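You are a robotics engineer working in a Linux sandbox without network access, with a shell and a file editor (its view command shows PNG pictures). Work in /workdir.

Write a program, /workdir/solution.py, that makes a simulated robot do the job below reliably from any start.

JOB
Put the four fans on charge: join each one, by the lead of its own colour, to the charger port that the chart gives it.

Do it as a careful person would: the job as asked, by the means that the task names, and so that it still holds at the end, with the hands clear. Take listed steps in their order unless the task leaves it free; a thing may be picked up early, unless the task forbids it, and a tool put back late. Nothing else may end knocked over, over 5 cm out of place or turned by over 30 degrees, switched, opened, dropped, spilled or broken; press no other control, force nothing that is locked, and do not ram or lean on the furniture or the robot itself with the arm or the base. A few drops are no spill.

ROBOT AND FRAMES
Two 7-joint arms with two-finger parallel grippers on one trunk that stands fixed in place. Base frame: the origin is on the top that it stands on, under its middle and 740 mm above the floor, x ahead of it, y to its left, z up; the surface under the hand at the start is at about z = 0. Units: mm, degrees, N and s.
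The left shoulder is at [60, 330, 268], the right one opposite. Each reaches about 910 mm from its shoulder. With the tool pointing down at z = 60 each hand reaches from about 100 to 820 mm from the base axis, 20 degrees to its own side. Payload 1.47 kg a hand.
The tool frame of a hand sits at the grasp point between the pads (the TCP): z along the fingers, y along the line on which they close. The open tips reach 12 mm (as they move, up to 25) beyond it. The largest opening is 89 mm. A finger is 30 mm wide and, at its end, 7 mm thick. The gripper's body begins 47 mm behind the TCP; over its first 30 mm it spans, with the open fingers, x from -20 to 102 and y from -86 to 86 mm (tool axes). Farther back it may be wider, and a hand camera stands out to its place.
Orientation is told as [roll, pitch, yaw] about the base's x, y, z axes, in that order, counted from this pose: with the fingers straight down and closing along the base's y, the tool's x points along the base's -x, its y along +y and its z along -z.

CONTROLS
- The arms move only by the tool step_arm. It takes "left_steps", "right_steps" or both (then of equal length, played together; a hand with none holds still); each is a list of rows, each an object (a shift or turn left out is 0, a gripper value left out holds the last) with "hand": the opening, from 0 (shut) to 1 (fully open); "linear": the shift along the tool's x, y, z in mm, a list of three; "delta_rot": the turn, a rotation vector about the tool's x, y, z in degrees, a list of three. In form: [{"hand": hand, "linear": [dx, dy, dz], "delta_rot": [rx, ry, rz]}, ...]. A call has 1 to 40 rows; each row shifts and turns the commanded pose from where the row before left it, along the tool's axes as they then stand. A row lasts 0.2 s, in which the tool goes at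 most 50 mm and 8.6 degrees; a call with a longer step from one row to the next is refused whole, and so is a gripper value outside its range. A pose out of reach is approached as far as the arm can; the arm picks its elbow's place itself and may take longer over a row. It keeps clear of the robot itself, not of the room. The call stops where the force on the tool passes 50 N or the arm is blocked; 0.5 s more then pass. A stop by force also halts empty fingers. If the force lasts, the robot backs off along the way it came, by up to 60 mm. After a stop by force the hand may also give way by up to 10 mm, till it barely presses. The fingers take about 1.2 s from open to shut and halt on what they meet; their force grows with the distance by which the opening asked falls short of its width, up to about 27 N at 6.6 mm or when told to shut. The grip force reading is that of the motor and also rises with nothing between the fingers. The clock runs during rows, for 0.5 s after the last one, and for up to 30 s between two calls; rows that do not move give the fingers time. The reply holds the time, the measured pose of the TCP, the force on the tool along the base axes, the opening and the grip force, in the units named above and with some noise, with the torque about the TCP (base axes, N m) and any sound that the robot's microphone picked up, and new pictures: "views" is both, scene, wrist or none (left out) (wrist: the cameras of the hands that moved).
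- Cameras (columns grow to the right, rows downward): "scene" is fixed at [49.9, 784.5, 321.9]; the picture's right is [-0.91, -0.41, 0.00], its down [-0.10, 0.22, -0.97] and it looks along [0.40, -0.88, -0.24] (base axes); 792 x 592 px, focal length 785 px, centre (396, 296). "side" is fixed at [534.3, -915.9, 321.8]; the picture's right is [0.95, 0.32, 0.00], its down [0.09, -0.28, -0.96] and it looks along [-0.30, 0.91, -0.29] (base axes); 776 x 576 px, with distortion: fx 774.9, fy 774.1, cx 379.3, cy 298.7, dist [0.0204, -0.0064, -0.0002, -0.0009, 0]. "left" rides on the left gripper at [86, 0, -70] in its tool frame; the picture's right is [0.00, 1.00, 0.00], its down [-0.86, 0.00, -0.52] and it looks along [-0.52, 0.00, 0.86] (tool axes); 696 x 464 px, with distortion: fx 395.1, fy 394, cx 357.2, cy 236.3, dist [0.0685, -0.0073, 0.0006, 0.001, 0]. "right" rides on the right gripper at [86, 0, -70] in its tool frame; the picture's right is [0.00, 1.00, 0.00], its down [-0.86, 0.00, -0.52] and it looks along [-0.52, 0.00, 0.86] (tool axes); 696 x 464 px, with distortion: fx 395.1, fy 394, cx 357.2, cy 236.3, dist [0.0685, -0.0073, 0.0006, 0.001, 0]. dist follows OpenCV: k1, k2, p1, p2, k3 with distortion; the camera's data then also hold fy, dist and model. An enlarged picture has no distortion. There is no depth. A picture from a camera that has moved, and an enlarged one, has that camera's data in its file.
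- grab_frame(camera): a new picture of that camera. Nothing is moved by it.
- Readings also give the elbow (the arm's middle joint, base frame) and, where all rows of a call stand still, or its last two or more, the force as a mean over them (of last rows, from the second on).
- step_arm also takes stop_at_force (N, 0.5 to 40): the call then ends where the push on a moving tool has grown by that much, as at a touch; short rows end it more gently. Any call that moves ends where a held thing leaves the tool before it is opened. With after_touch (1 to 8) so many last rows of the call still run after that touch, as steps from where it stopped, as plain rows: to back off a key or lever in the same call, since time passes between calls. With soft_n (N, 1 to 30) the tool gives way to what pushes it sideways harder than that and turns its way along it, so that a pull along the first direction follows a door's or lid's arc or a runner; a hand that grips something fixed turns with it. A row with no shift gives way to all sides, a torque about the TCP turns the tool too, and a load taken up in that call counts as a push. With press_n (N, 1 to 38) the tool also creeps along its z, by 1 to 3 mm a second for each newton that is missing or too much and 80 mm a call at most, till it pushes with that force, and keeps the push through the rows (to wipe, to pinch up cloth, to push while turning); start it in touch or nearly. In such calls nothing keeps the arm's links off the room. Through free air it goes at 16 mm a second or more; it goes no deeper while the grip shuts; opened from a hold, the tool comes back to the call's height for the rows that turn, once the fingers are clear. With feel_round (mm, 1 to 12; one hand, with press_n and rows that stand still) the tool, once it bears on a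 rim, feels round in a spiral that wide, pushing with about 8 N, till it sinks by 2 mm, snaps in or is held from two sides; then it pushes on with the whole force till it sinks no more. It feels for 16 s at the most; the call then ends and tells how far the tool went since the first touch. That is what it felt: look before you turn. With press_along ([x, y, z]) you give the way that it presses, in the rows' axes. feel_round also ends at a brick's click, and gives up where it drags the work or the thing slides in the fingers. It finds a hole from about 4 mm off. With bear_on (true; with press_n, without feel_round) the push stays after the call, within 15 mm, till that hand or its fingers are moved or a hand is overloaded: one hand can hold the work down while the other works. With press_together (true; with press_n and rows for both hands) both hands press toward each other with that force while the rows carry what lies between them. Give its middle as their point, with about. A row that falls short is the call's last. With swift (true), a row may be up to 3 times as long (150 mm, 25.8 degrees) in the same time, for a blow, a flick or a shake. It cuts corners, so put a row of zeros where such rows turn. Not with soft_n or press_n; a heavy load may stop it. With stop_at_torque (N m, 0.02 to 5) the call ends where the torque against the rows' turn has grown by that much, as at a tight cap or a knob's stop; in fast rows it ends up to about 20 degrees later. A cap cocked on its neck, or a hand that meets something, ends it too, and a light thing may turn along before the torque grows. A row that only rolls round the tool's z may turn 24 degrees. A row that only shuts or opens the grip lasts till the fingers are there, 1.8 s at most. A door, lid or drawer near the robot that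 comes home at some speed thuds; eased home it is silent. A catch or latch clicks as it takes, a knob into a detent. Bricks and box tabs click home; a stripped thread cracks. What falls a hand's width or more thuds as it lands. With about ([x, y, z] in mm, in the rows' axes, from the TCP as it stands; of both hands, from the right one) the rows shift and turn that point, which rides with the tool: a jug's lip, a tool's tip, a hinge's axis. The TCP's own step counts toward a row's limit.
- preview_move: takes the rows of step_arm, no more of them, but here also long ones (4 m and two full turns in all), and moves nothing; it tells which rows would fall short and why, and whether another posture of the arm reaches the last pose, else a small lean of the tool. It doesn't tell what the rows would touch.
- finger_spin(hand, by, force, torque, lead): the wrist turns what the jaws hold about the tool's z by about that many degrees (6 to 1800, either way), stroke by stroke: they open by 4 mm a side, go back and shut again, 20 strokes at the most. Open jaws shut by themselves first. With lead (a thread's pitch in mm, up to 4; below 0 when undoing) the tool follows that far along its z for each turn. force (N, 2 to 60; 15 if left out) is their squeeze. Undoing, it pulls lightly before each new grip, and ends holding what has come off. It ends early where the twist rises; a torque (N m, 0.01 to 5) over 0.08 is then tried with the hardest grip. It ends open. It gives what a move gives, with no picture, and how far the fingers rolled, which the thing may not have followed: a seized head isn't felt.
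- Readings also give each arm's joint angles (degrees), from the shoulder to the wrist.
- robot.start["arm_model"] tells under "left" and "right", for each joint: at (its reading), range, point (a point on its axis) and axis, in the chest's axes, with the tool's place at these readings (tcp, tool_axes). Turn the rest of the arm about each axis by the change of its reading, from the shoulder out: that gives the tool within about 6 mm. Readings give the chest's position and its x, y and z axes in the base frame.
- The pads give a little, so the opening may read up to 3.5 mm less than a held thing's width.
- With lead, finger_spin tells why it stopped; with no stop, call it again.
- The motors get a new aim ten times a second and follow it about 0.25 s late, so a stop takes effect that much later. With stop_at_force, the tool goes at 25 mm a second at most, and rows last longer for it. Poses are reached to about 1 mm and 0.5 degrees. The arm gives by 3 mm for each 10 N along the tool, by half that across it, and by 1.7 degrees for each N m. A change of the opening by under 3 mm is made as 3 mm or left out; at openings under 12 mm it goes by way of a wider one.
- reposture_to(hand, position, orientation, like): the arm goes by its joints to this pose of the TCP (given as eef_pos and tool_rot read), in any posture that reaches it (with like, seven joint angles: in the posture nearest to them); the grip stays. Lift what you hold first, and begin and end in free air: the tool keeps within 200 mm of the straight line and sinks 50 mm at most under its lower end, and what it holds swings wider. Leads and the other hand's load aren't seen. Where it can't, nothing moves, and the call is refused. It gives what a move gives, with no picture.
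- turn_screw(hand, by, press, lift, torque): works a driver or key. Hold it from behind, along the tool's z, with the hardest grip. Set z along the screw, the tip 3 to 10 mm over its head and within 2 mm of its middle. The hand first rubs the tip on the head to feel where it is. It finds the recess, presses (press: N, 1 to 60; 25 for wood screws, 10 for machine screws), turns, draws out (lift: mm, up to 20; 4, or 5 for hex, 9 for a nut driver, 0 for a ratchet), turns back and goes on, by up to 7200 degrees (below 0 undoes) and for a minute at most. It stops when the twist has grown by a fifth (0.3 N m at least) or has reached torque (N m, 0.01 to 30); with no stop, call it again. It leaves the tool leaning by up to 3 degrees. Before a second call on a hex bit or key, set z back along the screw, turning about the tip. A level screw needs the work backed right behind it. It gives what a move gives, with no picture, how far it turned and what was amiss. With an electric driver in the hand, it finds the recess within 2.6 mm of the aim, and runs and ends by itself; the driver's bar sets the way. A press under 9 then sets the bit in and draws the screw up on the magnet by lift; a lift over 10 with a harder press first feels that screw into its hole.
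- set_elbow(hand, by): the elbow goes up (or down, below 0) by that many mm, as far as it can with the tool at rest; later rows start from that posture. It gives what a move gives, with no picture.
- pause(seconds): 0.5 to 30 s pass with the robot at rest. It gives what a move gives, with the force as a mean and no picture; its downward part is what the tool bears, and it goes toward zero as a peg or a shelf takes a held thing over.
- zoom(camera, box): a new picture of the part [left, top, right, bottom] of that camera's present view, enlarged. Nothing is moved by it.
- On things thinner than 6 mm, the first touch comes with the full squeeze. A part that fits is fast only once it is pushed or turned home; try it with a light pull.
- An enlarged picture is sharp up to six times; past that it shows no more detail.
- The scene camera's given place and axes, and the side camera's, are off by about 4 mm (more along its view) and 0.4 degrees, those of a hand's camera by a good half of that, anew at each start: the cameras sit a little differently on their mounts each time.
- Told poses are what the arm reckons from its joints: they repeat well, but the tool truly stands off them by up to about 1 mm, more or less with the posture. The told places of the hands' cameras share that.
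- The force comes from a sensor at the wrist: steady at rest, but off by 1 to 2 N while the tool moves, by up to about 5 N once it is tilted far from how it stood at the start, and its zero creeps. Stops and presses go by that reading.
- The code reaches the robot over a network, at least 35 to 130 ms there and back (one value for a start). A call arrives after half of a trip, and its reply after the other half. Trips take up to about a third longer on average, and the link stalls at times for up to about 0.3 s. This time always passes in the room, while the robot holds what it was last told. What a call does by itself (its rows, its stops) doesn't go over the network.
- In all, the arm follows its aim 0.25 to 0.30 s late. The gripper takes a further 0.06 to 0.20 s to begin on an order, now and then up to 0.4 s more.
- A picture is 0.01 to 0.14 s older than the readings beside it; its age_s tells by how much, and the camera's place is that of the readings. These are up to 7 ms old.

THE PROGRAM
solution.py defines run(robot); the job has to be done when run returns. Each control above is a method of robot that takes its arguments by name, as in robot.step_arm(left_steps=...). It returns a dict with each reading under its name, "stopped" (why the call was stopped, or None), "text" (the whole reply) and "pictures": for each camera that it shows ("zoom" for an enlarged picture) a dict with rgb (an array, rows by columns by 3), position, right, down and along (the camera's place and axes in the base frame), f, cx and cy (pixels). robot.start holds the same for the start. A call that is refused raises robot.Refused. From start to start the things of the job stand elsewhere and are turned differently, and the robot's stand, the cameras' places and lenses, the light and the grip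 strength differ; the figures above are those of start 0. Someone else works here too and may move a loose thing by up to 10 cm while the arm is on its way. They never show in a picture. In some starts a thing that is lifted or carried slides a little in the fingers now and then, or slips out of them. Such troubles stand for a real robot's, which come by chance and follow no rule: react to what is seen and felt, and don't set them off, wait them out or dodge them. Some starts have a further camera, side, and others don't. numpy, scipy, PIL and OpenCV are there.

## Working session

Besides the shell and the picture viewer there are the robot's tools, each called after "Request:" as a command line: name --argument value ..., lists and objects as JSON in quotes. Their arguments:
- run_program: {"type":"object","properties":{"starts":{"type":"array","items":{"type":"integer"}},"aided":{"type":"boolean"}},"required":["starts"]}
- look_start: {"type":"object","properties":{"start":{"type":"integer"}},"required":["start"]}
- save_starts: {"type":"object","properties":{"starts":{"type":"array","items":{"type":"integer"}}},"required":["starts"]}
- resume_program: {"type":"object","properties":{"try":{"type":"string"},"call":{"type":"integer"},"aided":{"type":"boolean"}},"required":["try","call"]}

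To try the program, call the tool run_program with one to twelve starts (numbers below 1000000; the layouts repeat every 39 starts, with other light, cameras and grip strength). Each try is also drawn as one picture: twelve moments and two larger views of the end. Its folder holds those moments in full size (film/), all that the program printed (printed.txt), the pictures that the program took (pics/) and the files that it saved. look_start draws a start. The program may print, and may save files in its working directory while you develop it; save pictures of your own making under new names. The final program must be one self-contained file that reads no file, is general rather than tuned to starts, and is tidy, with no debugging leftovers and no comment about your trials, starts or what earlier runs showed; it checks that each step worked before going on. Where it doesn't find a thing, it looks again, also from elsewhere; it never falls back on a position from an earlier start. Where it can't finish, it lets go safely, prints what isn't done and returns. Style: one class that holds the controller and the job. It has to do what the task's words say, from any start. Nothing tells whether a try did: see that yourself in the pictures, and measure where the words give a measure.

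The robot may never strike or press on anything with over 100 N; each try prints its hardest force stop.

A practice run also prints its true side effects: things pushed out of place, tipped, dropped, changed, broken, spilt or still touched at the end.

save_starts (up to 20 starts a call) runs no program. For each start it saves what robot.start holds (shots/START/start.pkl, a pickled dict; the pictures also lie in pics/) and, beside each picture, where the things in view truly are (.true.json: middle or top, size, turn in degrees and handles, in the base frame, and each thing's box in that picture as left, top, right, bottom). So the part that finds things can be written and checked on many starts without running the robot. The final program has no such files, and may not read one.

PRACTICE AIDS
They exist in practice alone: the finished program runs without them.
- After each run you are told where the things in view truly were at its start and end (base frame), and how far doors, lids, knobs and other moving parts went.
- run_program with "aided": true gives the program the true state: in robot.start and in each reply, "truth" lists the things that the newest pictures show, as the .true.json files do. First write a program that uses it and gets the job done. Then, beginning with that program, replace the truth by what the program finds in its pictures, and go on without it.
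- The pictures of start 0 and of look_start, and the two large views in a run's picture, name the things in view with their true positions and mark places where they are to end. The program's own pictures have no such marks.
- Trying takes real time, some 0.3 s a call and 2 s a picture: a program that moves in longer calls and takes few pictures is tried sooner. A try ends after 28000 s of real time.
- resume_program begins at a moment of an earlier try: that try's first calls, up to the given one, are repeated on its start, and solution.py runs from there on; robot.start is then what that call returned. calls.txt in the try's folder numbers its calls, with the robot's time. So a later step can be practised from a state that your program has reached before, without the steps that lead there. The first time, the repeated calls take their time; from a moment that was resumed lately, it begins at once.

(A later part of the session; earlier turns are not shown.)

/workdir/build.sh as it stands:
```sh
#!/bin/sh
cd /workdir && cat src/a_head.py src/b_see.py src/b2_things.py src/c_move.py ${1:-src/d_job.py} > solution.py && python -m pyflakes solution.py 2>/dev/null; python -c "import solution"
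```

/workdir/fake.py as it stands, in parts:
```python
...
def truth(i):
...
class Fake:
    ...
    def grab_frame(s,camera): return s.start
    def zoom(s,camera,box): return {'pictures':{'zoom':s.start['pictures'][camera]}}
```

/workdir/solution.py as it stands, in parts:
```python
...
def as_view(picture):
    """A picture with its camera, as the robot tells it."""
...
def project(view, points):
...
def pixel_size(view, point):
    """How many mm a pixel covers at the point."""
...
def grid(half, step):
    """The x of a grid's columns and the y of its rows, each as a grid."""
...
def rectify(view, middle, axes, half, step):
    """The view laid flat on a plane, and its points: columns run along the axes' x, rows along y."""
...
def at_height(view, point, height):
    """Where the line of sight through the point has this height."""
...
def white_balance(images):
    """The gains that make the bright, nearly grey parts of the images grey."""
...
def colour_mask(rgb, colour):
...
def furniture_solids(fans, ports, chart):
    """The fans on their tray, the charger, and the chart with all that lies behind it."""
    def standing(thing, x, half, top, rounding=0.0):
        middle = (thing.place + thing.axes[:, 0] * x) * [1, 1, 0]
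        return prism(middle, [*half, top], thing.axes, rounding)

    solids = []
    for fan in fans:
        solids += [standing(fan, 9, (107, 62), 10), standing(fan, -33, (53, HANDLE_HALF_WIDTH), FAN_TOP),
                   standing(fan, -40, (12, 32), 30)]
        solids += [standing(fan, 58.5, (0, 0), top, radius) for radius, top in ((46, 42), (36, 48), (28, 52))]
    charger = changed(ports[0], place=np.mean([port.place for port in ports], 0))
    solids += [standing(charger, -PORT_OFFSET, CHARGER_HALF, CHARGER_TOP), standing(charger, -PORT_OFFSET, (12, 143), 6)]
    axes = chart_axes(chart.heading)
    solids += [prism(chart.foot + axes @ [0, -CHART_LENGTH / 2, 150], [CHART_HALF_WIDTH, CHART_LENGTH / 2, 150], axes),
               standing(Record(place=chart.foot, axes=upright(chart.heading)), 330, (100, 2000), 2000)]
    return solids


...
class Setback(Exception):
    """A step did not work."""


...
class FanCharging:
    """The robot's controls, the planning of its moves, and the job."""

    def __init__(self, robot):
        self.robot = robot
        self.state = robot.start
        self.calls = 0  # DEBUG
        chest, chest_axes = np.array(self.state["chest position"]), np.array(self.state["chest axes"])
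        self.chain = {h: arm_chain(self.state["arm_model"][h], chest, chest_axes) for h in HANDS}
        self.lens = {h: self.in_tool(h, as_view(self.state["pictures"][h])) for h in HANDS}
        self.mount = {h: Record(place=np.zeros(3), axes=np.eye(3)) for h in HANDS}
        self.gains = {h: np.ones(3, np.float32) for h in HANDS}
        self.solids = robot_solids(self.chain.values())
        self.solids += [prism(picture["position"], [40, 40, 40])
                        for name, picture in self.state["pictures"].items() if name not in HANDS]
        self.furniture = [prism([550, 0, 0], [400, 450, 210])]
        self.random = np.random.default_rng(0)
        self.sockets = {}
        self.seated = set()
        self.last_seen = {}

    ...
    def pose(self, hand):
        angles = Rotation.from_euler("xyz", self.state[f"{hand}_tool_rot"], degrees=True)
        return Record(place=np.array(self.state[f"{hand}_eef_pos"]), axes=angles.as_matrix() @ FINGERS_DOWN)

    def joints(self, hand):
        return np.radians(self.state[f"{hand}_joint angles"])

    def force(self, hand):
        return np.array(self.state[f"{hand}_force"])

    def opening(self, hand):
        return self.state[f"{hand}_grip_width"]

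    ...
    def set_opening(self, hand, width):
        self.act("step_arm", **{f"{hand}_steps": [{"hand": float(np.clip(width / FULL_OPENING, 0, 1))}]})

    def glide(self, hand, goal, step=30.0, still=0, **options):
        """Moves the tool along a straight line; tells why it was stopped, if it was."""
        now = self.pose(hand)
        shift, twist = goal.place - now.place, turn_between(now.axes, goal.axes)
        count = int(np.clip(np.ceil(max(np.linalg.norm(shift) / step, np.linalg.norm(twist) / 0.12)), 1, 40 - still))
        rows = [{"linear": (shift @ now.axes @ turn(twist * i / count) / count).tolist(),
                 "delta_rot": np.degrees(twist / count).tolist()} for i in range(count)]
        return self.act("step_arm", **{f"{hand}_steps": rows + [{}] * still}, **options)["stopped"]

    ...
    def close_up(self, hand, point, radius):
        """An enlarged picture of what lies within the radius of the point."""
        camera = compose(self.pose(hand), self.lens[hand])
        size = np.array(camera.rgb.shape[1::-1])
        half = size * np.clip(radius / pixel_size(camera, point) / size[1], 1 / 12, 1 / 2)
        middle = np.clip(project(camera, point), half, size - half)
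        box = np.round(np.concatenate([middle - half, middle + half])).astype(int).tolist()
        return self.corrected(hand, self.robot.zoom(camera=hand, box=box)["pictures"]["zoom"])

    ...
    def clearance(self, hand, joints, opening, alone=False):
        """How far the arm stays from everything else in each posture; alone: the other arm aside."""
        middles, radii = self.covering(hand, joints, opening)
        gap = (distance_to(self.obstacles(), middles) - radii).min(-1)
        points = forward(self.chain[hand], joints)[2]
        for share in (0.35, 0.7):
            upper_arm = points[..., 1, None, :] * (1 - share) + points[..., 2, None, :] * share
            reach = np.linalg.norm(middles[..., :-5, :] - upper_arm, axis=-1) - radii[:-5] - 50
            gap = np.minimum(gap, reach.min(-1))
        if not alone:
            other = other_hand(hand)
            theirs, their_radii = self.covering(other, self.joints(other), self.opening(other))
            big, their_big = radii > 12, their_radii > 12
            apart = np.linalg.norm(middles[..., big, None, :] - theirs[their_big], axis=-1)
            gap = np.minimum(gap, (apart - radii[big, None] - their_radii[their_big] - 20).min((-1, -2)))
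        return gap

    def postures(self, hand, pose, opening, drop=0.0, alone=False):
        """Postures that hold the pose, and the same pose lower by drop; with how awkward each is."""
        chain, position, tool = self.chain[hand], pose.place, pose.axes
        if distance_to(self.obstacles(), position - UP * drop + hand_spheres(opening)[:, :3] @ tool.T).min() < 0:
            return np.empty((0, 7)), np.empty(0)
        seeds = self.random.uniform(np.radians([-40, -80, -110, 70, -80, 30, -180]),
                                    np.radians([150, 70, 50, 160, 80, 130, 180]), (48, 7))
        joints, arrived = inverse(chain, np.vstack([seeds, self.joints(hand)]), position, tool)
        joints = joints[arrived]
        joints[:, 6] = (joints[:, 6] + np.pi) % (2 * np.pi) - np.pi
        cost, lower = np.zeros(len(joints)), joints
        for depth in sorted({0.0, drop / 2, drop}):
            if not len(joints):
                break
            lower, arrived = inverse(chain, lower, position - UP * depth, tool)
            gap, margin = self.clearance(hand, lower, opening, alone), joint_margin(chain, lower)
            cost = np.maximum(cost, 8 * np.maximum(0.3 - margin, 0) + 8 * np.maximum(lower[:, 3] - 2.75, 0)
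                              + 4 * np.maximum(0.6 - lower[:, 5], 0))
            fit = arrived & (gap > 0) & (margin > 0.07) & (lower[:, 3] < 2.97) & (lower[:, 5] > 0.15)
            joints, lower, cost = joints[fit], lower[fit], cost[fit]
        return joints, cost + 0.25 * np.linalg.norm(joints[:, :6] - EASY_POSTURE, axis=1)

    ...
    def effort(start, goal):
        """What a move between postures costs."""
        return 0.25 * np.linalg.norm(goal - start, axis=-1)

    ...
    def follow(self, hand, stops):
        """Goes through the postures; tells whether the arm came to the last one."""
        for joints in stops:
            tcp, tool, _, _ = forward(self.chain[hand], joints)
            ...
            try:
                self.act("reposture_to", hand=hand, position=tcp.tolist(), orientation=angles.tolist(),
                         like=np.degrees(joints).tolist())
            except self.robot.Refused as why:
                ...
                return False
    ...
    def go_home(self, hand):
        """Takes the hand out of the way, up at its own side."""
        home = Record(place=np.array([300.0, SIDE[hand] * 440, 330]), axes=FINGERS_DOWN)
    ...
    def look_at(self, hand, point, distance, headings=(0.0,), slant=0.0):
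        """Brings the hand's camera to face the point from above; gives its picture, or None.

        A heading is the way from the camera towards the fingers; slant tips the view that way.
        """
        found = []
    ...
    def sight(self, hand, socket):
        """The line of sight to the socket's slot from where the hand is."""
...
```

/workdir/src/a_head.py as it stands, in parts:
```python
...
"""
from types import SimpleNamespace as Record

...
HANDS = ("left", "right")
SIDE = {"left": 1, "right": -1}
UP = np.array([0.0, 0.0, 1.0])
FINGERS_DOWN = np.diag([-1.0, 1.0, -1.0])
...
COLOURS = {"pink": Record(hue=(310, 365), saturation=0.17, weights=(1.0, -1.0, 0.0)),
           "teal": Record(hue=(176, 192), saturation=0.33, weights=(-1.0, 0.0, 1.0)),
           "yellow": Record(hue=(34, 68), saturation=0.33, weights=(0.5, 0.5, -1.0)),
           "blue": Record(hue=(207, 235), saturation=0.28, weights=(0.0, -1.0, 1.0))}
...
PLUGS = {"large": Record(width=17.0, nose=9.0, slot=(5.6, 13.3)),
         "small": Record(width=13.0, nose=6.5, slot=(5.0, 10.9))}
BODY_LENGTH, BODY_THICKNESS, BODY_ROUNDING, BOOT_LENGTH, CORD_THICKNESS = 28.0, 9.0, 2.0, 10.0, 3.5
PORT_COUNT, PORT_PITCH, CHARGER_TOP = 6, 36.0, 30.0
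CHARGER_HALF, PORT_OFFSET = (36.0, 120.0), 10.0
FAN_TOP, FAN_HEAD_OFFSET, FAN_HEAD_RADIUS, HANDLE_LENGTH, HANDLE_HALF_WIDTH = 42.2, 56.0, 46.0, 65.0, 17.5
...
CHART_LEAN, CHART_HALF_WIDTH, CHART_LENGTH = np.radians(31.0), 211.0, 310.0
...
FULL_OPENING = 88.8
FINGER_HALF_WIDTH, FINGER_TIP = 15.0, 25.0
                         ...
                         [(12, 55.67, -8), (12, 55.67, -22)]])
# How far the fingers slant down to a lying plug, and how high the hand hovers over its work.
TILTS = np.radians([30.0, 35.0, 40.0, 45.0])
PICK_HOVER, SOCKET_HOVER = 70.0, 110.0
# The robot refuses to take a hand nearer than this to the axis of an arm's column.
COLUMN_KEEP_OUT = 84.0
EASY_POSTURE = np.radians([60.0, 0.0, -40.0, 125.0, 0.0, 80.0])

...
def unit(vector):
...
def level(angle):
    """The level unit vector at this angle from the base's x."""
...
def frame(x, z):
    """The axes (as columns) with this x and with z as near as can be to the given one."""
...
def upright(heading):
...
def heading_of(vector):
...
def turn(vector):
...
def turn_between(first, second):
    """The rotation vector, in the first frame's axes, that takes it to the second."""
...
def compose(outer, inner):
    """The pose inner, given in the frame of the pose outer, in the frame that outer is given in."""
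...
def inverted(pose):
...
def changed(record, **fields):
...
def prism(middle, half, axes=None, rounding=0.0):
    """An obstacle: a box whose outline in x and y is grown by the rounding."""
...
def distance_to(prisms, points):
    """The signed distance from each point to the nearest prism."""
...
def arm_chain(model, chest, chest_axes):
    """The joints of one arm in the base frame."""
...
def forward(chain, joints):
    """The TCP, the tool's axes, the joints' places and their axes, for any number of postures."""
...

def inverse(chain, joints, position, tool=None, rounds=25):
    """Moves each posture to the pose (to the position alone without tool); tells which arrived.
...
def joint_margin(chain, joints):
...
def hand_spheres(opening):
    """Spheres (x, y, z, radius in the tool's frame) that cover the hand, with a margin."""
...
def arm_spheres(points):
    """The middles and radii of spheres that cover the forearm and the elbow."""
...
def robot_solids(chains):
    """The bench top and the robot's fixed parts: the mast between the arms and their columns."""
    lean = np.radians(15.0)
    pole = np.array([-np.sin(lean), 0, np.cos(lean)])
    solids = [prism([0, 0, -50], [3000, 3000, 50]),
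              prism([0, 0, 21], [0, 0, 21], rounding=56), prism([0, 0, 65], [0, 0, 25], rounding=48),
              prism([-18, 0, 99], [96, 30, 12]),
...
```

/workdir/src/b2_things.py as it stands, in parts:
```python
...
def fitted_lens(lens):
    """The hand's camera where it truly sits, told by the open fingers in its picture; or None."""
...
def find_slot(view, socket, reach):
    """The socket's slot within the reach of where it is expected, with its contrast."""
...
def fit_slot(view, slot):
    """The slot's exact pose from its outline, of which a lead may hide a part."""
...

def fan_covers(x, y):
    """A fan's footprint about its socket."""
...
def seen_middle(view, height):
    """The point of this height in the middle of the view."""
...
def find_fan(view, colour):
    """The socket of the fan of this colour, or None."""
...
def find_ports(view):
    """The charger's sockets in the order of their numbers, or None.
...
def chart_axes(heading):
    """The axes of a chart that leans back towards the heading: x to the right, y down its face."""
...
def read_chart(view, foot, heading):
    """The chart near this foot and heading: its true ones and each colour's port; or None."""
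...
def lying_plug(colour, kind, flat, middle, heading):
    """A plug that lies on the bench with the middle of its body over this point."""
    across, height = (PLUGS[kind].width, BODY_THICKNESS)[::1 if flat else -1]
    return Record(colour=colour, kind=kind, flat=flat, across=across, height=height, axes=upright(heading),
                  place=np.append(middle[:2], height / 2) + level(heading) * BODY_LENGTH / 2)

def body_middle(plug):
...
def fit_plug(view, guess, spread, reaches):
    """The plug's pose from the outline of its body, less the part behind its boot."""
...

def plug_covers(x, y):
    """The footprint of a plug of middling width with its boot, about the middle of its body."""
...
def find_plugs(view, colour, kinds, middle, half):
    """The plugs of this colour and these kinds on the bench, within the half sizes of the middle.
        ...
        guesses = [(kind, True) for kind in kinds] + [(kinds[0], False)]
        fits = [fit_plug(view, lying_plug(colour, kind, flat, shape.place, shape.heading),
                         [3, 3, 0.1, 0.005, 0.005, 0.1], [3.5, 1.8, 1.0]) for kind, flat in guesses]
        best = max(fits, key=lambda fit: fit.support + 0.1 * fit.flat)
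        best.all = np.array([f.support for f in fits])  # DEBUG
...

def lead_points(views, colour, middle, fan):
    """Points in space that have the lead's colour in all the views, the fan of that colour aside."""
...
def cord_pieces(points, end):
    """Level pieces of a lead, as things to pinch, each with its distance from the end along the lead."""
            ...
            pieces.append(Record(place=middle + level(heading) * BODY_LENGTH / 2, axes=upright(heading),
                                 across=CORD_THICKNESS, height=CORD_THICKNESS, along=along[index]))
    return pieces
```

```bash
cd /workdir; cat > src/c_move.py <<'EOF'


# ---------------------------------------------------------------------------------------------
# Grips and obstacles

def grip_at(tilt, height, behind):
    """The tool's pose in the frame of a lying thing of this height, pinched with this slant.

    The fingers' lower corner stays just off the bench, so far behind the thing's front face.
    """
    sin, cos = np.sin(tilt), np.cos(tilt)
    axes = frame([sin, 0, cos], [cos, 0, -sin])
    corner = np.array([-behind, 0, 1.0 - height / 2])
    return Record(place=corner + axes @ [FINGER_HALF_WIDTH, 0, -FINGER_TIP], axes=axes, tilt=tilt)


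def seating_grips(plug):
    """Grips that leave the front of the plug free for its socket; the best first."""
    return [grip_at(tilt, plug.height, 2 * FINGER_HALF_WIDTH * np.sin(tilt) + 4.5) for tilt in SEATING_TILTS]


def carrying_grips(thing):
    """Grips from either end of a thing that only has to be laid elsewhere; the best first."""
    about_face = Record(place=np.array([-BODY_LENGTH, 0, 0]), axes=upright(np.pi))
    grips = [grip_at(tilt, thing.height, BODY_LENGTH / 2 + FINGER_HALF_WIDTH * np.sin(tilt) ** 4)
             for tilt in CARRYING_TILTS]
    return [either for grip in grips for either in (grip, compose(about_face, grip))]


def seated_tools(socket, held):
    """The two poses of the tool in which the held plug is home in the socket."""
    face = socket.axes[:, 0 if held.flat else 1]
    return [compose(Record(place=socket.place, axes=frame(-UP, way * face)), inverted(held)) for way in (1, -1)]


def raised(pose, height):
    return changed(pose, place=pose.place + UP * height)


def shifted(pose, along_its_axes):
    return changed(pose, place=pose.place + pose.axes @ along_its_axes)


def other_hand(hand):
    return HANDS[hand == "left"]


def hand_near(point):
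    return HANDS[int(point[1] < 0)]


def other_end(key):
    colour, kind = key
    return colour, "small" if kind == "large" else "large"


def joined(postures):
    """Several pairs of postures and their costs as one."""
    return [np.concatenate(part) for part in zip(*postures)]


def furniture_solids(fans, ports, chart):
    """The fans on their tray, the charger, and the chart with all that lies behind it."""
    def standing(thing, x, half, top, rounding=0.0):
        middle = (thing.place + thing.axes[:, 0] * x) * [1, 1, 0]
        return prism(middle, [*half, top], thing.axes, rounding)

    solids = []
    for fan in fans:
        solids += [standing(fan, 9, (107, 62), 10), standing(fan, -33, (53, HANDLE_HALF_WIDTH), FAN_TOP),
                   standing(fan, -40, (12, 32), 30)]
        solids += [standing(fan, 58.5, (0, 0), top, radius) for radius, top in ((46, 42), (36, 48), (28, 52))]
    charger = changed(ports[0], place=np.mean([port.place for port in ports], 0))
    solids += [standing(charger, -PORT_OFFSET, CHARGER_HALF, CHARGER_TOP), standing(charger, -PORT_OFFSET, (12, 143), 6)]
    axes = chart_axes(chart.heading)
    solids += [prism(chart.foot + axes @ [0, -CHART_LENGTH / 2, 150], [CHART_HALF_WIDTH, CHART_LENGTH / 2, 150], axes),
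               standing(Record(place=chart.foot, axes=upright(chart.heading)), 330, (100, 2000), 2000)]
    return solids


# ---------------------------------------------------------------------------------------------
# The controller and the job

class Setback(Exception):
    """A step did not work."""


class Awkward(Setback):
    """A thing can't be taken where it lies."""


import time  # DEBUG
def log(*things):  # DEBUG
    np.set_printoptions(precision=2, suppress=True, linewidth=200)  # DEBUG
    with open("log.txt", "a") as file:  # DEBUG
        print(*[round(float(t), 2) if isinstance(t, (float, np.floating)) else t for t in things], file=file)  # DEBUG
class FanCharging:
    """The robot's controls, the planning of its moves, and the job.

    A key is a plug's colour and kind; it also names the socket that the plug belongs in.
    """

    def __init__(self, robot):
        self.robot = robot
        self.state = robot.start
        self.calls = 0  # DEBUG
        self.truth = {}  # DEBUG
        chest, chest_axes = np.array(self.state["chest position"]), np.array(self.state["chest axes"])
        self.chain = {h: arm_chain(self.state["arm_model"][h], chest, chest_axes) for h in HANDS}
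        self.lens = {h: self.in_tool(h, as_view(self.state["pictures"][h])) for h in HANDS}
        self.mount = {h: Record(place=np.zeros(3), axes=np.eye(3)) for h in HANDS}
        self.gains = {h: np.ones(3, np.float32) for h in HANDS}
        self.solids = robot_solids(self.chain.values())
        self.solids += [prism(picture["position"], [40, 40, 40])
                        for name, picture in self.state["pictures"].items() if name not in HANDS]
        self.keep_out = [prism(chain.points[0] * [1, 1, 0], [0, 0, chain.points[0][2]], rounding=COLUMN_KEEP_OUT)
                         for chain in self.chain.values()]
        self.furniture = [prism([550, 0, 0], [400, 450, 210]), prism([730, 0, 0], [250, 450, 290]),
                          prism([830, 0, 0], [200, 2000, 2000])]
        self.random = np.random.default_rng(0)
        self.fans, self.ports, self.chart, self.sockets = {}, None, None, {}
        self.seated = set()
        self.last_seen = {}
        self.other_leads = np.empty((0, 3))
        self.held = None
        self.popped = False

    # -----------------------------------------------------------------------------------------
    # Readings and controls

    def act(self, control, **arguments):
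        """Works a control, and notices if a plug is pulled out or lost meanwhile."""
        self.state = getattr(self.robot, control)(**arguments)
        self.calls += 1  # DEBUG
        heard = [line for line in self.state["text"].split("\n") if "heard" in line]  # DEBUG
        if heard or self.state["stopped"]: log("      #", self.calls, control, heard, str(self.state["stopped"])[:150])  # DEBUG
        self.popped |= self.heard("pop")
        held = self.held
        if held and ("left the tool" in str(self.state["stopped"]) or self.opening(held.hand) < 0.6 * held.across - 1):
            log("   LOST", self.pose(held.hand).place, self.opening(held.hand))  # DEBUG
            self.held, self.last_seen[held.key] = None, self.pose(held.hand).place
            self.set_opening(held.hand, held.across + 12)
            self.lift(held.hand, 30)
            raise Setback("it slipped out of the fingers")

    def heard(self, sound):
        return any("heard" in line and sound in line for line in self.state["text"].splitlines())

    def pose(self, hand):
        angles = Rotation.from_euler("xyz", self.state[f"{hand}_tool_rot"], degrees=True)
        return Record(place=np.array(self.state[f"{hand}_eef_pos"]), axes=angles.as_matrix() @ FINGERS_DOWN)

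    def joints(self, hand):
        return np.radians(self.state[f"{hand}_joint angles"])

    def force(self, hand):
        return np.array(self.state[f"{hand}_force"])

    def opening(self, hand):
        return self.state[f"{hand}_grip_width"]

    def in_tool(self, hand, pose):
        return compose(inverted(self.pose(hand)), pose)

    def distance(self, hand, pose):
        return np.linalg.norm(self.pose(hand).place - pose.place)

    def set_opening(self, hand, width):
        self.act("step_arm", **{f"{hand}_steps": [{"hand": float(np.clip(width / FULL_OPENING, 0, 1))}]})

    def trace(self, hand, poses, **options):
        """Moves the tool through the poses, a row for each; tells whether it was stopped."""
        rows = [{"linear": ((after.place - before.place) @ before.axes).tolist(),
                 "delta_rot": np.degrees(turn_between(before.axes, after.axes)).tolist()}
                for before, after in zip([self.pose(hand)] + poses, poses)]
        for first in range(0, len(rows), 40):
            self.act("step_arm", **{f"{hand}_steps": rows[first:first + 40]}, **options)
            if self.state["stopped"]:
                return True
        return False

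    def glide(self, hand, goal, step=30.0, still=0, **options):
        """Moves the tool along a straight line, then rests some rows; tells whether it was stopped."""
        now = self.pose(hand)
        twist = turn_between(now.axes, goal.axes)
        count = int(max(self.distance(hand, goal) / step, np.linalg.norm(twist) / 0.12)) + 1
        poses = [Record(place=now.place + share * (goal.place - now.place), axes=now.axes @ turn(share * twist))
                 for share in np.arange(1, count + 1) / count]
        return self.trace(hand, poses + [goal] * still, **options)

    def lift(self, hand, height, step=30.0):
        self.glide(hand, raised(self.pose(hand), height), step)

    def rest(self):
        self.act("pause", seconds=0.5)

    def corrected(self, hand, reply, name):
        """The reply's picture as a view, with its true colours and its camera's true place."""
        view = as_view(reply["pictures"][name])
        self.calls += 1  # DEBUG
        log("      pic", self.calls, hand)  # DEBUG
        self.truth = {t["name"]: t for t in (reply.get("truth") or [])}  # DEBUG
        true = compose(view, self.mount[hand])
        return changed(view, rgb=view.rgb * self.gains[hand], place=true.place, axes=true.axes)

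    def picture(self, hand):
        return self.corrected(hand, self.robot.grab_frame(camera=hand), hand)

    def close_up(self, hand, point, radius):
        """An enlarged picture of what lies within the radius of the point."""
        camera = compose(self.pose(hand), self.lens[hand])
        size = np.array(camera.rgb.shape[1::-1])
        half = size * np.clip(radius / pixel_size(camera, point) / size[1], 1 / 12, 1 / 2)
        middle = np.clip(project(camera, point), half, size - half)
        box = np.round(np.concatenate([middle - half, middle + half])).astype(int).tolist()
        return self.corrected(hand, self.robot.zoom(camera=hand, box=box), "zoom")

    # -----------------------------------------------------------------------------------------
    # Planning and making free moves

    def obstacles(self):
        """Everything that stands on the bench, with the plugs that are already in their sockets."""
        standing = [prism(self.sockets[key].place + UP * 22, [5, 9, 22], self.sockets[key].axes)
                    for key in self.seated]
        return self.solids + self.furniture + standing

    def anchor(self, key):
        """Where the other end of the plug's lead is plugged in, or None."""
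        return self.sockets[other_end(key)].place if other_end(key) in self.seated else None

    def hand_room(self, place, axes, opening):
        """How far a hand in each of these poses stays from the obstacles."""
        spheres = hand_spheres(opening)
        middles = place[..., None, :] + spheres[:, :3] @ axes.swapaxes(-1, -2)
        return (distance_to(self.obstacles() + self.keep_out, middles) - spheres[:, 3]).min(-1)

    def covering(self, hand, joints, opening):
        """The middles and radii of the spheres that cover the hand, then the arm, in these postures."""
        tcp, tool, points, _ = forward(self.chain[hand], joints)
        spheres = hand_spheres(opening)
        links, link_radii = arm_spheres(points)
        middles = np.concatenate([tcp[..., None, :] + spheres[:, :3] @ tool.swapaxes(-1, -2), links], -2)
        return middles, np.concatenate([spheres[:, 3], link_radii])

    def clearance(self, hand, joints, opening, alone=False):
        """How far the arm stays from everything else in each posture; alone: the other arm aside."""
        middles, radii = self.covering(hand, joints, opening)
        points = forward(self.chain[hand], joints)[2]
        of_hand = np.arange(len(radii)) < len(hand_spheres(opening))
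        gaps = [distance_to(self.obstacles(), middles) - radii, middles[..., 2] - radii,
                distance_to(self.keep_out, middles[..., of_hand, :]) - radii[of_hand]]
        for share in (0.35, 0.7):
            upper_arm = points[..., 1, None, :] * (1 - share) + points[..., 2, None, :] * share
            gaps.append(np.linalg.norm(middles[..., of_hand, :] - upper_arm, axis=-1) - radii[of_hand] - 50)
        if not alone:
            other = other_hand(hand)
            theirs, their_radii = self.covering(other, self.joints(other), self.opening(other))
            big, their_big = radii > 12, their_radii > 12
            apart = np.linalg.norm(middles[..., big, None, :] - theirs[their_big], axis=-1)
            gaps.append((apart - radii[big, None] - their_radii[their_big] - 20).min(-1))
        return np.concatenate(gaps, -1).min(-1)

    def postures(self, hand, pose, opening, drop=0.0, alone=False):
        """Postures that hold the pose, and the same pose lower by drop; with how awkward each is."""
        chain, position, tool = self.chain[hand], pose.place, pose.axes
        if self.hand_room(position - UP * drop, tool, opening) < 0:
            return np.empty((0, 7)), np.empty(0)
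        seeds = self.random.uniform(np.radians([-40, -80, -110, 70, -80, 30, -180]),
                                    np.radians([150, 70, 50, 160, 80, 130, 180]), (48, 7))
        joints, arrived = inverse(chain, np.vstack([seeds, self.joints(hand)]), position, tool)
        joints = joints[arrived]
        joints[:, 6] = (joints[:, 6] + np.pi) % (2 * np.pi) - np.pi
        cost, lower = np.zeros(len(joints)), joints
        for depth in sorted({0.0, drop / 2, drop}):
            if not len(joints):
                break
            lower, arrived = inverse(chain, lower, position - UP * depth, tool)
            gap, margin = self.clearance(hand, lower, opening, alone), joint_margin(chain, lower)
            cost = np.maximum(cost, 8 * np.maximum(0.3 - margin, 0) + 8 * np.maximum(lower[:, 3] - 2.75, 0)
                              + 4 * np.maximum(0.6 - lower[:, 5], 0))
            fit = arrived & (gap > 0) & (margin > 0.07) & (lower[:, 3] < 2.97) & (lower[:, 5] > 0.15)
            joints, lower, cost = joints[fit], lower[fit], cost[fit]
        return joints, cost + 0.25 * np.linalg.norm(joints[:, :6] - EASY_POSTURE, axis=1)

    @staticmethod
    def effort(start, goal):
        """What a move between postures costs."""
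        return 0.25 * np.linalg.norm(goal - start, axis=-1)

    def route(self, hand, start, goal, opening, alone=False):
        """Postures to pass through so that the TCP goes over an arch, or straight, and hits nothing.

        A held lead whose other end is plugged in is left slack on the way.
        """
        chain = self.chain[hand]
        anchor = self.anchor(self.held.key) if self.held and self.held.hand == hand else None
        ends = forward(chain, np.stack([start, goal]))[0]
        count = int(max(np.abs(goal - start).max() / 0.12, np.linalg.norm(ends[1] - ends[0]) / 20, 4)) + 1
        share = np.linspace(0, 1, count)[:, None]
        least = min(0.0, self.clearance(hand, start, opening, alone) - 0.5)
        for lift in (60, 130, 0) if ends[:, 2].min() < 240 and count > 5 else (0, 60, 130):
            line = ends[0] + share * (ends[1] - ends[0]) + UP * lift * np.minimum(1, 4 * np.minimum(share, 1 - share))
            if anchor is not None:
                stretch = np.linalg.norm(line - anchor, axis=1)
                if stretch.max() > max(SLACK_REACH, stretch[0] + 10, stretch[-1] + 10):
                    continue
            path, arrived = inverse(chain, start + share * (goal - start), line)
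            if not (arrived.all() and np.abs(np.diff(path, axis=0)).max() < 0.4 and path[1:, 3].max() < 3.0
                    and joint_margin(chain, path[1:]).min() > 0.01
                    and self.clearance(hand, path, opening, alone).min() > least):
                continue
            stops, at = [], 0
            while at < count - 1:
                for to in range(count - 1, at, -1):
                    cut = np.linspace(path[at], path[to], to - at + 1)
                    stray = forward(chain, cut)[0] - line[at:to + 1]
                    if (np.abs(stray).max() < 35 and stray[:, 2].min() > -10 - lift / 4
                            and self.clearance(hand, cut, opening, alone).min() > least):
                        break
                stops.append(path[to])
                at = to
            return stops
        return None

    def follow(self, hand, stops):
        """Goes through the postures, by rows where the arm refuses; tells whether it came to the last."""
        for joints in stops:
            count = int(np.abs(joints - self.joints(hand)).sum() / 0.12 + np.abs(joints - self.joints(hand))[:4].sum() / 0.1) + 3
            tcp, tool, _, _ = forward(self.chain[hand], np.linspace(self.joints(hand), joints, count))
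            poses = [Record(place=place, axes=axes) for place, axes in zip(tcp[1:], tool[1:])]
            angles = Rotation.from_matrix(tool[-1] @ FINGERS_DOWN).as_euler("xyz", degrees=True)
            try:
                self.act("reposture_to", hand=hand, position=tcp[-1].tolist(), orientation=angles.tolist(),
                         like=np.degrees(joints).tolist())
            except self.robot.Refused:
                log("   refused", hand, np.degrees(joints).round())  # DEBUG
                self.trace(hand, poses)
            log("      at", self.calls, hand, self.state["time"], tcp[-1].round(), np.degrees(joints).round(), np.abs(np.degrees(self.joints(hand) - joints)).max().round(), self.force(hand))  # DEBUG
            if self.state["stopped"] or self.distance(hand, poses[-1]) > 8:
                log("   astray", self.distance(hand, poses[-1]))  # DEBUG
                return False
        return True

    def travel(self, hand, goals, costs):
        """Takes the hand to the best of these postures that it can get to, an empty one if need be by its home."""
        for by_home in (False, True):
            if by_home and not (len(goals) and self.held is None and self.go_home(hand)):
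                break
            if self.go_straight(hand, goals, costs):
                return True
        return False

    def go_straight(self, hand, goals, costs):
        """Takes the hand to the best of these postures that has a route from where it is."""
        ranked = goals[np.argsort(costs + self.effort(self.joints(hand), goals))[:16]]
        routes = (self.route(hand, self.joints(hand), goal, self.opening(hand)) for goal in ranked)
        return any(self.follow(hand, stops) for stops in islice(filter(None, routes), 3))

    def go_home(self, hand):
        """Takes the hand out of the way, up at its own side."""
        home = Record(place=np.array([300.0, SIDE[hand] * 440, 330]), axes=FINGERS_DOWN)
        if self.distance(hand, home) < 10:
            return True
        for rise in (0, 60, 60):
            if rise:
                self.lift(hand, rise)
            if self.go_straight(hand, *joined(self.postures(hand, compose(Record(place=home.place, axes=upright(angle)), changed(home, place=np.zeros(3))), FULL_OPENING)
                                              for angle in np.radians([0, 90, 180, 270]))):
                return True
        return False

    def look_at(self, hand, point, distance, headings=(0.0,), slant=0.0):
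        """Brings the hand's camera to face the point from above; gives its picture, or None.

        A heading is the way from the camera towards the fingers; slant tips the view that way.
        """
        self.go_home(other_hand(hand))
        found = []
        for heading in headings:
            along = level(heading) * np.sin(slant) - UP * np.cos(slant)
            camera = Record(place=point - distance * along, axes=frame(np.cross(UP, level(heading)), along))
            found.append(self.postures(hand, compose(camera, inverted(self.lens[hand])), FULL_OPENING + 20))
        if not self.travel(hand, *joined(found)):
            return None
        self.rest()
        return self.picture(hand)
EOF
python - <<'EOF'
import re
s=open('/workdir/src/c_move.py').read()
s=s.replace("""            if self.go_straight(hand, *joined(self.postures(hand, compose(Record(place=home.place, axes=upright(angle)), changed(home, place=np.zeros(3))), FULL_OPENING)
                                              for angle in np.radians([0, 90, 180, 270]))):
""","""            turned = [changed(home, axes=upright(angle) @ home.axes) for angle in np.radians([0, 90, 180, 270])]
            if self.go_straight(hand, *joined(self.postures(hand, pose, FULL_OPENING) for pose in turned)):
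""")
s=s.replace("""            count = int(np.abs(joints - self.joints(hand)).sum() / 0.12 + np.abs(joints - self.joints(hand))[:4].sum() / 0.1) + 3
""","""            count = int(np.abs(joints - self.joints(hand)) @ [20, 20, 14, 14, 8, 8, 8]) + 3
""")
open('/workdir/src/c_move.py','w').write(s)
s=open('/workdir/src/a_head.py').read()
s=s.replace("from types import","from contextlib import suppress\nfrom itertools import islice\nfrom types import")
s=s.replace("""# How far the fingers slant down to a lying plug, and how high the hand hovers over its work.
TILTS = np.radians([30.0, 35.0, 40.0, 45.0])
PICK_HOVER, SOCKET_HOVER = 70.0, 110.0
""","""# How far the fingers slant down to a lying plug, and how high the hand hovers over its work.
SEATING_TILTS, CARRYING_TILTS = np.radians([35.0, 30.0, 40.0, 45.0]), np.radians([60.0, 90.0, 35.0, 20.0])
PICK_HOVER, SOCKET_HOVER = 70.0, 110.0
# How far a plug may be taken from the socket of its other end, with its lead still slack.
SLACK_REACH = 330.0
""")
s=s.replace('''    """The bench top and the robot's fixed parts: the mast between the arms and their columns."""''','''    """The robot's fixed parts: the mast between the arms and their columns."""''')
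s=s.replace("""    solids = [prism([0, 0, -50], [3000, 3000, 50]),
              prism([0, 0, 21]""","""    solids = [prism([0, 0, 21]""")
open('/workdir/src/a_head.py','w').write(s)
EOF
cat > src/d_job.py <<'EOF'

    # -----------------------------------------------------------------------------------------
    # Getting to know the bench

    def calibrate(self, hand):
        """Finds the camera's colour cast and its true place on the hand."""
        images = [self.lens[hand].rgb]
        for x, y in ((330, 400), (250, 480), (330, 250)):
            view = self.look_at(hand, np.array([x, SIDE[hand] * y, 0.0]), 450)
            if view is None:
                continue
            images.append(view.rgb)
            told = changed(self.in_tool(hand, view), rgb=np.max(images, 0))
            lens = fitted_lens(told)
            if lens is not None:
                self.lens[hand], self.mount[hand] = lens, compose(inverted(told), lens)
                self.gains[hand] = white_balance(images)
                log("mount", hand, self.mount[hand].place, np.degrees(turn_between(np.eye(3), self.mount[hand].axes)), self.gains[hand])  # DEBUG
                return
        raise Setback(f"the {hand} camera's place could not be checked")

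    def survey(self, colours, charger):
        """Finds the fans of these colours and, if asked, the charger; so it knows each plug's socket."""
        colours = list(colours)
        for x, y in ((440, 90), (440, -90), (330, 90), (330, -90), (500, 220), (500, -220), (380, 280), (380, -280)):
            view = self.look_at(hand_near((x, y)), np.array([x, y, 0.0]), 500, slant=np.radians(20))
            if view is None:
                continue
            if charger and (ports := find_ports(view)):
                self.ports, charger = ports, False
            found = {colour: fan for colour in colours if (fan := find_fan(view, colour))}
            self.fans.update(found)
            colours = [colour for colour in colours if colour not in found]
            log("survey", x, y, self.ports and self.ports[0].place, {c: (f.place, np.degrees(heading_of(f.axes[:, 0])).round(1)) for c, f in found.items()})  # DEBUG
            if not colours and not charger:
                break
        else:
            raise Setback("the charger and the four fans were not all found")
        self.chart = self.chart or self.find_chart()
        for colour, fan in self.fans.items():
            self.sockets[colour, "small"] = fan
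            self.sockets[colour, "large"] = changed(self.ports[self.chart.ports[colour] - 1], colour=colour)
        self.furniture = furniture_solids(self.fans.values(), self.ports, self.chart)

    def find_chart(self):
        """Reads the chart that stands behind the fans."""
        middle = np.mean([fan.place for fan in self.fans.values()], 0) * [1, 1, 0]
        heading = heading_of(sum(fan.axes[:, 0] for fan in self.fans.values()))
        for back, aside, slant in ((135, 0, 58), (135, 90, 50), (135, -90, 50), (220, 0, 58), (135, 0, 40)):
            foot = middle + upright(heading) @ [back, aside, 0]
            view = self.look_at(hand_near(foot), foot - chart_axes(heading)[:, 1] * 190, 440, [heading], np.radians(slant))
            chart = view and read_chart(view, foot, heading)
            log("chart", chart)  # DEBUG
            if chart:
                return chart
        raise Setback("the chart could not be read")

    def loose_plugs(self, view, key, middle, half):
        """The plugs of the key's colour that lie in plain view on the bench."""
        kinds = [kind for colour, kind in (key, other_end(key)) if (colour, kind) not in self.seated]
        return [plug for plug in find_plugs(view, key[0], kinds, middle, half)
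                if distance_to(self.obstacles(), at_height(view, body_middle(plug), np.arange(5.0, 80, 8)[:, None])).min() > 1]

    def search(self, key):
        """Looks over the bench from one place after another until it sees the plug; or None."""
        colour, kind = key
        side = np.sign(self.fans[colour].place[1] - np.mean([fan.place[1] for fan in self.fans.values()]))
        spots = [(x, y * sign) for sign in (side, -side)
                 for x, y in ((330, 330), (190, 170), (190, 480), (520, 400), (330, 90))]
        if key in self.last_seen:
            x, y, _ = self.last_seen[key]
            spots[:0] = [(max(x + ahead, 190), y + aside) for ahead, aside in ((60, 0), (120, 90), (120, -90))]
        doubtful = []
        for x, y in spots:
            view = self.look_at(hand_near((x, y)), np.array([x, y, 0.0]), 400, np.radians([0, 25, -25]), np.radians(8))
            if view is None:
                continue
            plugs = self.loose_plugs(view, key, seen_middle(view, 0), (380, 400))
            for plug in plugs: log("   seen", plug.colour, plug.kind, plug.flat, plug.place, np.degrees(heading_of(plug.axes[:, 0])), plug.all)  # DEBUG
            others = [plug for plug in plugs if plug.kind != kind and plug.support > 0.75]
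            if others:
                self.last_seen[other_end(key)] = others[0].place
            told_apart = others or other_end(key) in self.seated
            plug = max((plug for plug in plugs if plug.kind == kind and (plug.flat or told_apart)),
                       key=lambda plug: plug.support, default=None)
            if plug and (plug.support > 0.75 or any(np.linalg.norm(plug.place - place) < 6 for place in doubtful)):
                self.last_seen[key] = plug.place
                self.other_leads = other_lead_points(view, colour)
                return plug
            doubtful += [plug.place] if plug else []
        return None

    def pieces_of_lead(self, key):
        """Places where the plug's lead can be pinched, near the plug and away from other leads."""
        end = self.last_seen.get(key, self.sockets[key].place)
        middle = np.array([max(end[0] + 110, 200), end[1], 0.0])
        views = [self.look_at(hand_near(end), middle + shift, 400, np.radians([0, 25, -25]), np.radians(8))
                 for shift in ([0, 0, 0], [80, 0, 0], [30, 100 * SIDE[other_hand(hand_near(end))], 0])]
        views = [view for view in views if view]
        points = lead_points(views, key[0], middle, self.fans[key[0]]) if len(views) > 1 else []
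        if len(points) < 20:
            return []
        self.other_leads = other_lead_points(views[0], key[0])
        pieces = [piece for piece in cord_pieces(points, end)
                  if 25 < piece.along < 170 and self.apart_from_leads(body_middle(piece)) > 14]
        log("   pieces", len(points), end, [(body_middle(p).round(), round(p.along), round(np.degrees(heading_of(p.axes[:, 0])))) for p in pieces])  # DEBUG
        return sorted(pieces, key=lambda piece: abs(piece.along - 60))

    def apart_from_leads(self, points):
        return cKDTree(self.other_leads[:, :2]).query(points[..., :2])[0]

    # -----------------------------------------------------------------------------------------
    # Picking up and laying down

    def seat_postures(self, hand, socket, held, alone=False):
        """Postures from which the held plug can go straight down into the socket."""
        return joined(self.postures(hand, raised(tool, SOCKET_HOVER), held.across + 9, SOCKET_HOVER, alone)
                      for tool in seated_tools(socket, held))

    def pick_plans(self, thing, socket):
        """Hands, grips and postures that pick the thing and can take it to the socket, if any; best first."""
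        options = []
        for hand in HANDS:
            for rank, grip in enumerate(seating_grips(thing) if socket else carrying_grips(thing)):
                picks, costs = self.postures(hand, raised(compose(thing, grip), PICK_HOVER),
                                             thing.across + 14, PICK_HOVER, alone=True)
                costs += 0.12 * rank + max(0, -SIDE[hand] * thing.place[1]) / 200
                onward = [None] * len(picks)
                if socket and len(picks):
                    seats, seat_costs = self.seat_postures(hand, socket, changed(thing, **vars(inverted(grip))), True)
                    if not len(seats):
                        continue
                    further = seat_costs + self.effort(picks[:, None], seats)
                    costs, onward = costs + further.min(1), seats[further.argmin(1)]
                options += [(costs[i], hand, grip, picks[i], onward[i]) for i in np.argsort(costs)[:6]]
        for cost, hand, grip, pick, seat in sorted(options, key=lambda option: option[0])[:40]:
            if seat is None or self.route(hand, pick, seat, thing.across, alone=True):
                log("   plan", hand, np.degrees(grip.tilt), cost, np.degrees(pick).round(), seat is not None and np.degrees(seat).round())  # DEBUG
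                yield hand, grip, pick

    def look_again(self, hand, key, plug):
        """The plug as it lies now, seen from close by."""
        self.rest()
        view = self.close_up(hand, body_middle(plug), 36)
        fits = [fit_lying(view, plug)] + self.loose_plugs(view, key, body_middle(plug), (50, 50))
        seen = max((fit for fit in fits if fit.kind == plug.kind), key=lambda fit: fit.support)
        log("   close", seen.kind, seen.flat, seen.place, np.degrees(heading_of(seen.axes[:, 0])), [round(f.support, 2) for f in fits])  # DEBUG
        if seen.support < 0.7:
            raise Setback("it did not lie where it had been seen")
        return lying_plug(*key, seen.flat, body_middle(seen), heading_of(seen.axes[:, 0]))

    def hover_over(self, key, thing, socket):
        """Brings a hand over the thing; tells the hand, its grip, and the thing as it lies now."""
        for _ in range(3):
            for hand, grip, posture in islice(self.pick_plans(thing, socket), 6):
                self.go_home(other_hand(hand))
                self.set_opening(hand, thing.across + 18)
                if self.travel(hand, posture[None], np.zeros(1)):
                    break
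            else:
                raise Awkward("no hand can take it where it lies")
            planned, thing = thing, thing if thing.along else self.look_again(hand, key, thing)
            if (thing.flat == planned.flat and np.linalg.norm(thing.place - planned.place) < 5
                    and thing.axes[:, 0] @ planned.axes[:, 0] > 0.99):
                return hand, grip, thing
        raise Setback("it did not lie still")

    def take(self, key, thing, socket=None):
        """Pinches a plug or a piece of its lead and lifts it; with a socket, so that it can go in."""
        hand, grip, thing = self.hover_over(key, thing, socket)
        grasp = compose(thing, grip)
        self.set_opening(hand, thing.across + (14 if thing.along else 8))
        self.glide(hand, raised(grasp, 20))
        if not self.glide(hand, raised(grasp, 5), step=4, stop_at_force=8):
            self.glide(hand, raised(grasp, -5), step=1, stop_at_force=4)
        miss = self.pose(hand).place - grasp.place
        log("   touch", miss, self.force(hand))  # DEBUG
        self.lift(hand, 1.5)
        down = miss[2] < (5 if thing.along else 3) and np.linalg.norm(miss[:2]) < 2.5
        if down:
            self.set_opening(hand, 0)
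        log("   shut", self.pose(hand).place - grasp.place, self.force(hand), self.opening(hand))  # DEBUG
        if not down or abs(self.opening(hand) - thing.across) > 2:
            self.picture(hand)  # DEBUG
            self.set_opening(hand, thing.across + 10)
            self.lift(hand, PICK_HOVER)
            raise Awkward("the fingers did not close on it")
        place = self.in_tool(hand, raised(thing, np.clip(miss[2] + 1.0, -0.8, 0.5) + 0.2)).place * [1, 0, 1]
        self.held = changed(thing, key=key, hand=hand, place=place, axes=grip.axes.T)
        self.lift(hand, PICK_HOVER, step=20)

    def check_hold(self):
        """Measures anew how the plug sits in the fingers."""
        hand = self.held.hand
        guess = compose(self.pose(hand), self.held)
        view = self.close_up(hand, body_middle(guess), 28)
        fit = fit_plug(view, guess, [5, 0.5, 3, 0.01, 0.1, 0.01], [6, 3, 1.5, 0.8, 0.6])  # DEBUG
        log("   loose", compose(inverted(guess), fit).place, np.degrees(turn_between(guess.axes, fit.axes)), fit.support, self.opening(hand))  # DEBUG
        fit = fit_plug(view, guess, [5, 0.5, 0.05, 0.002, 0.002, 0.005], [6, 3, 1.5, 0.8, 0.6])
        t = self.truth.get(f"{guess.kind} {guess.colour} plug")  # DEBUG
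        log("   tight", compose(inverted(guess), fit).place, fit.support, t and (compose(inverted(fit), Record(place=np.array(t["centre"]), axes=np.eye(3))).place, t["tilt"]))  # DEBUG
        if fit.support > 0.6:
            self.held = self.in_tool(hand, fit)

    def free_spots(self):
        """Poses on the bench in which the held plug would be easy to pick; the best first."""
        held, anchor = self.held, self.anchor(self.held.key)
        xs, ys = grid((175, 490), 35)
        middles = np.stack([xs + 325, ys, 0 * xs], -1).reshape(-1, 3)
        spots = []
        for heading in np.radians(np.arange(0, 360, 30)):
            plug = lying_plug(*held.key, held.flat, np.zeros(3), heading)
            tool = compose(plug, seating_grips(plug)[0])
            pinches = middles - level(heading) * held.along
            room = np.minimum(self.hand_room(middles + tool.place, tool.axes, 30),
                              distance_to(self.obstacles(), middles + plug.place) - 20)
            usable, natural = room > 15, level(np.pi)
            if anchor is not None:
                usable &= np.linalg.norm(pinches - anchor, axis=1) < SLACK_REACH - 50 - held.along
                natural = unit(middles - anchor)
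            costs = (np.linalg.norm(pinches - self.pose(held.hand).place * [1, 1, 0], axis=1) / 250
                     - natural @ level(heading) + np.maximum(45 - room, 0) / 25
                     + np.maximum(40 - self.apart_from_leads(middles), 0) / 15 + self.random.uniform(0, 0.4, len(room)))
            spots += [(cost, middle, heading) for cost, middle in zip(costs[usable], middles[usable])]
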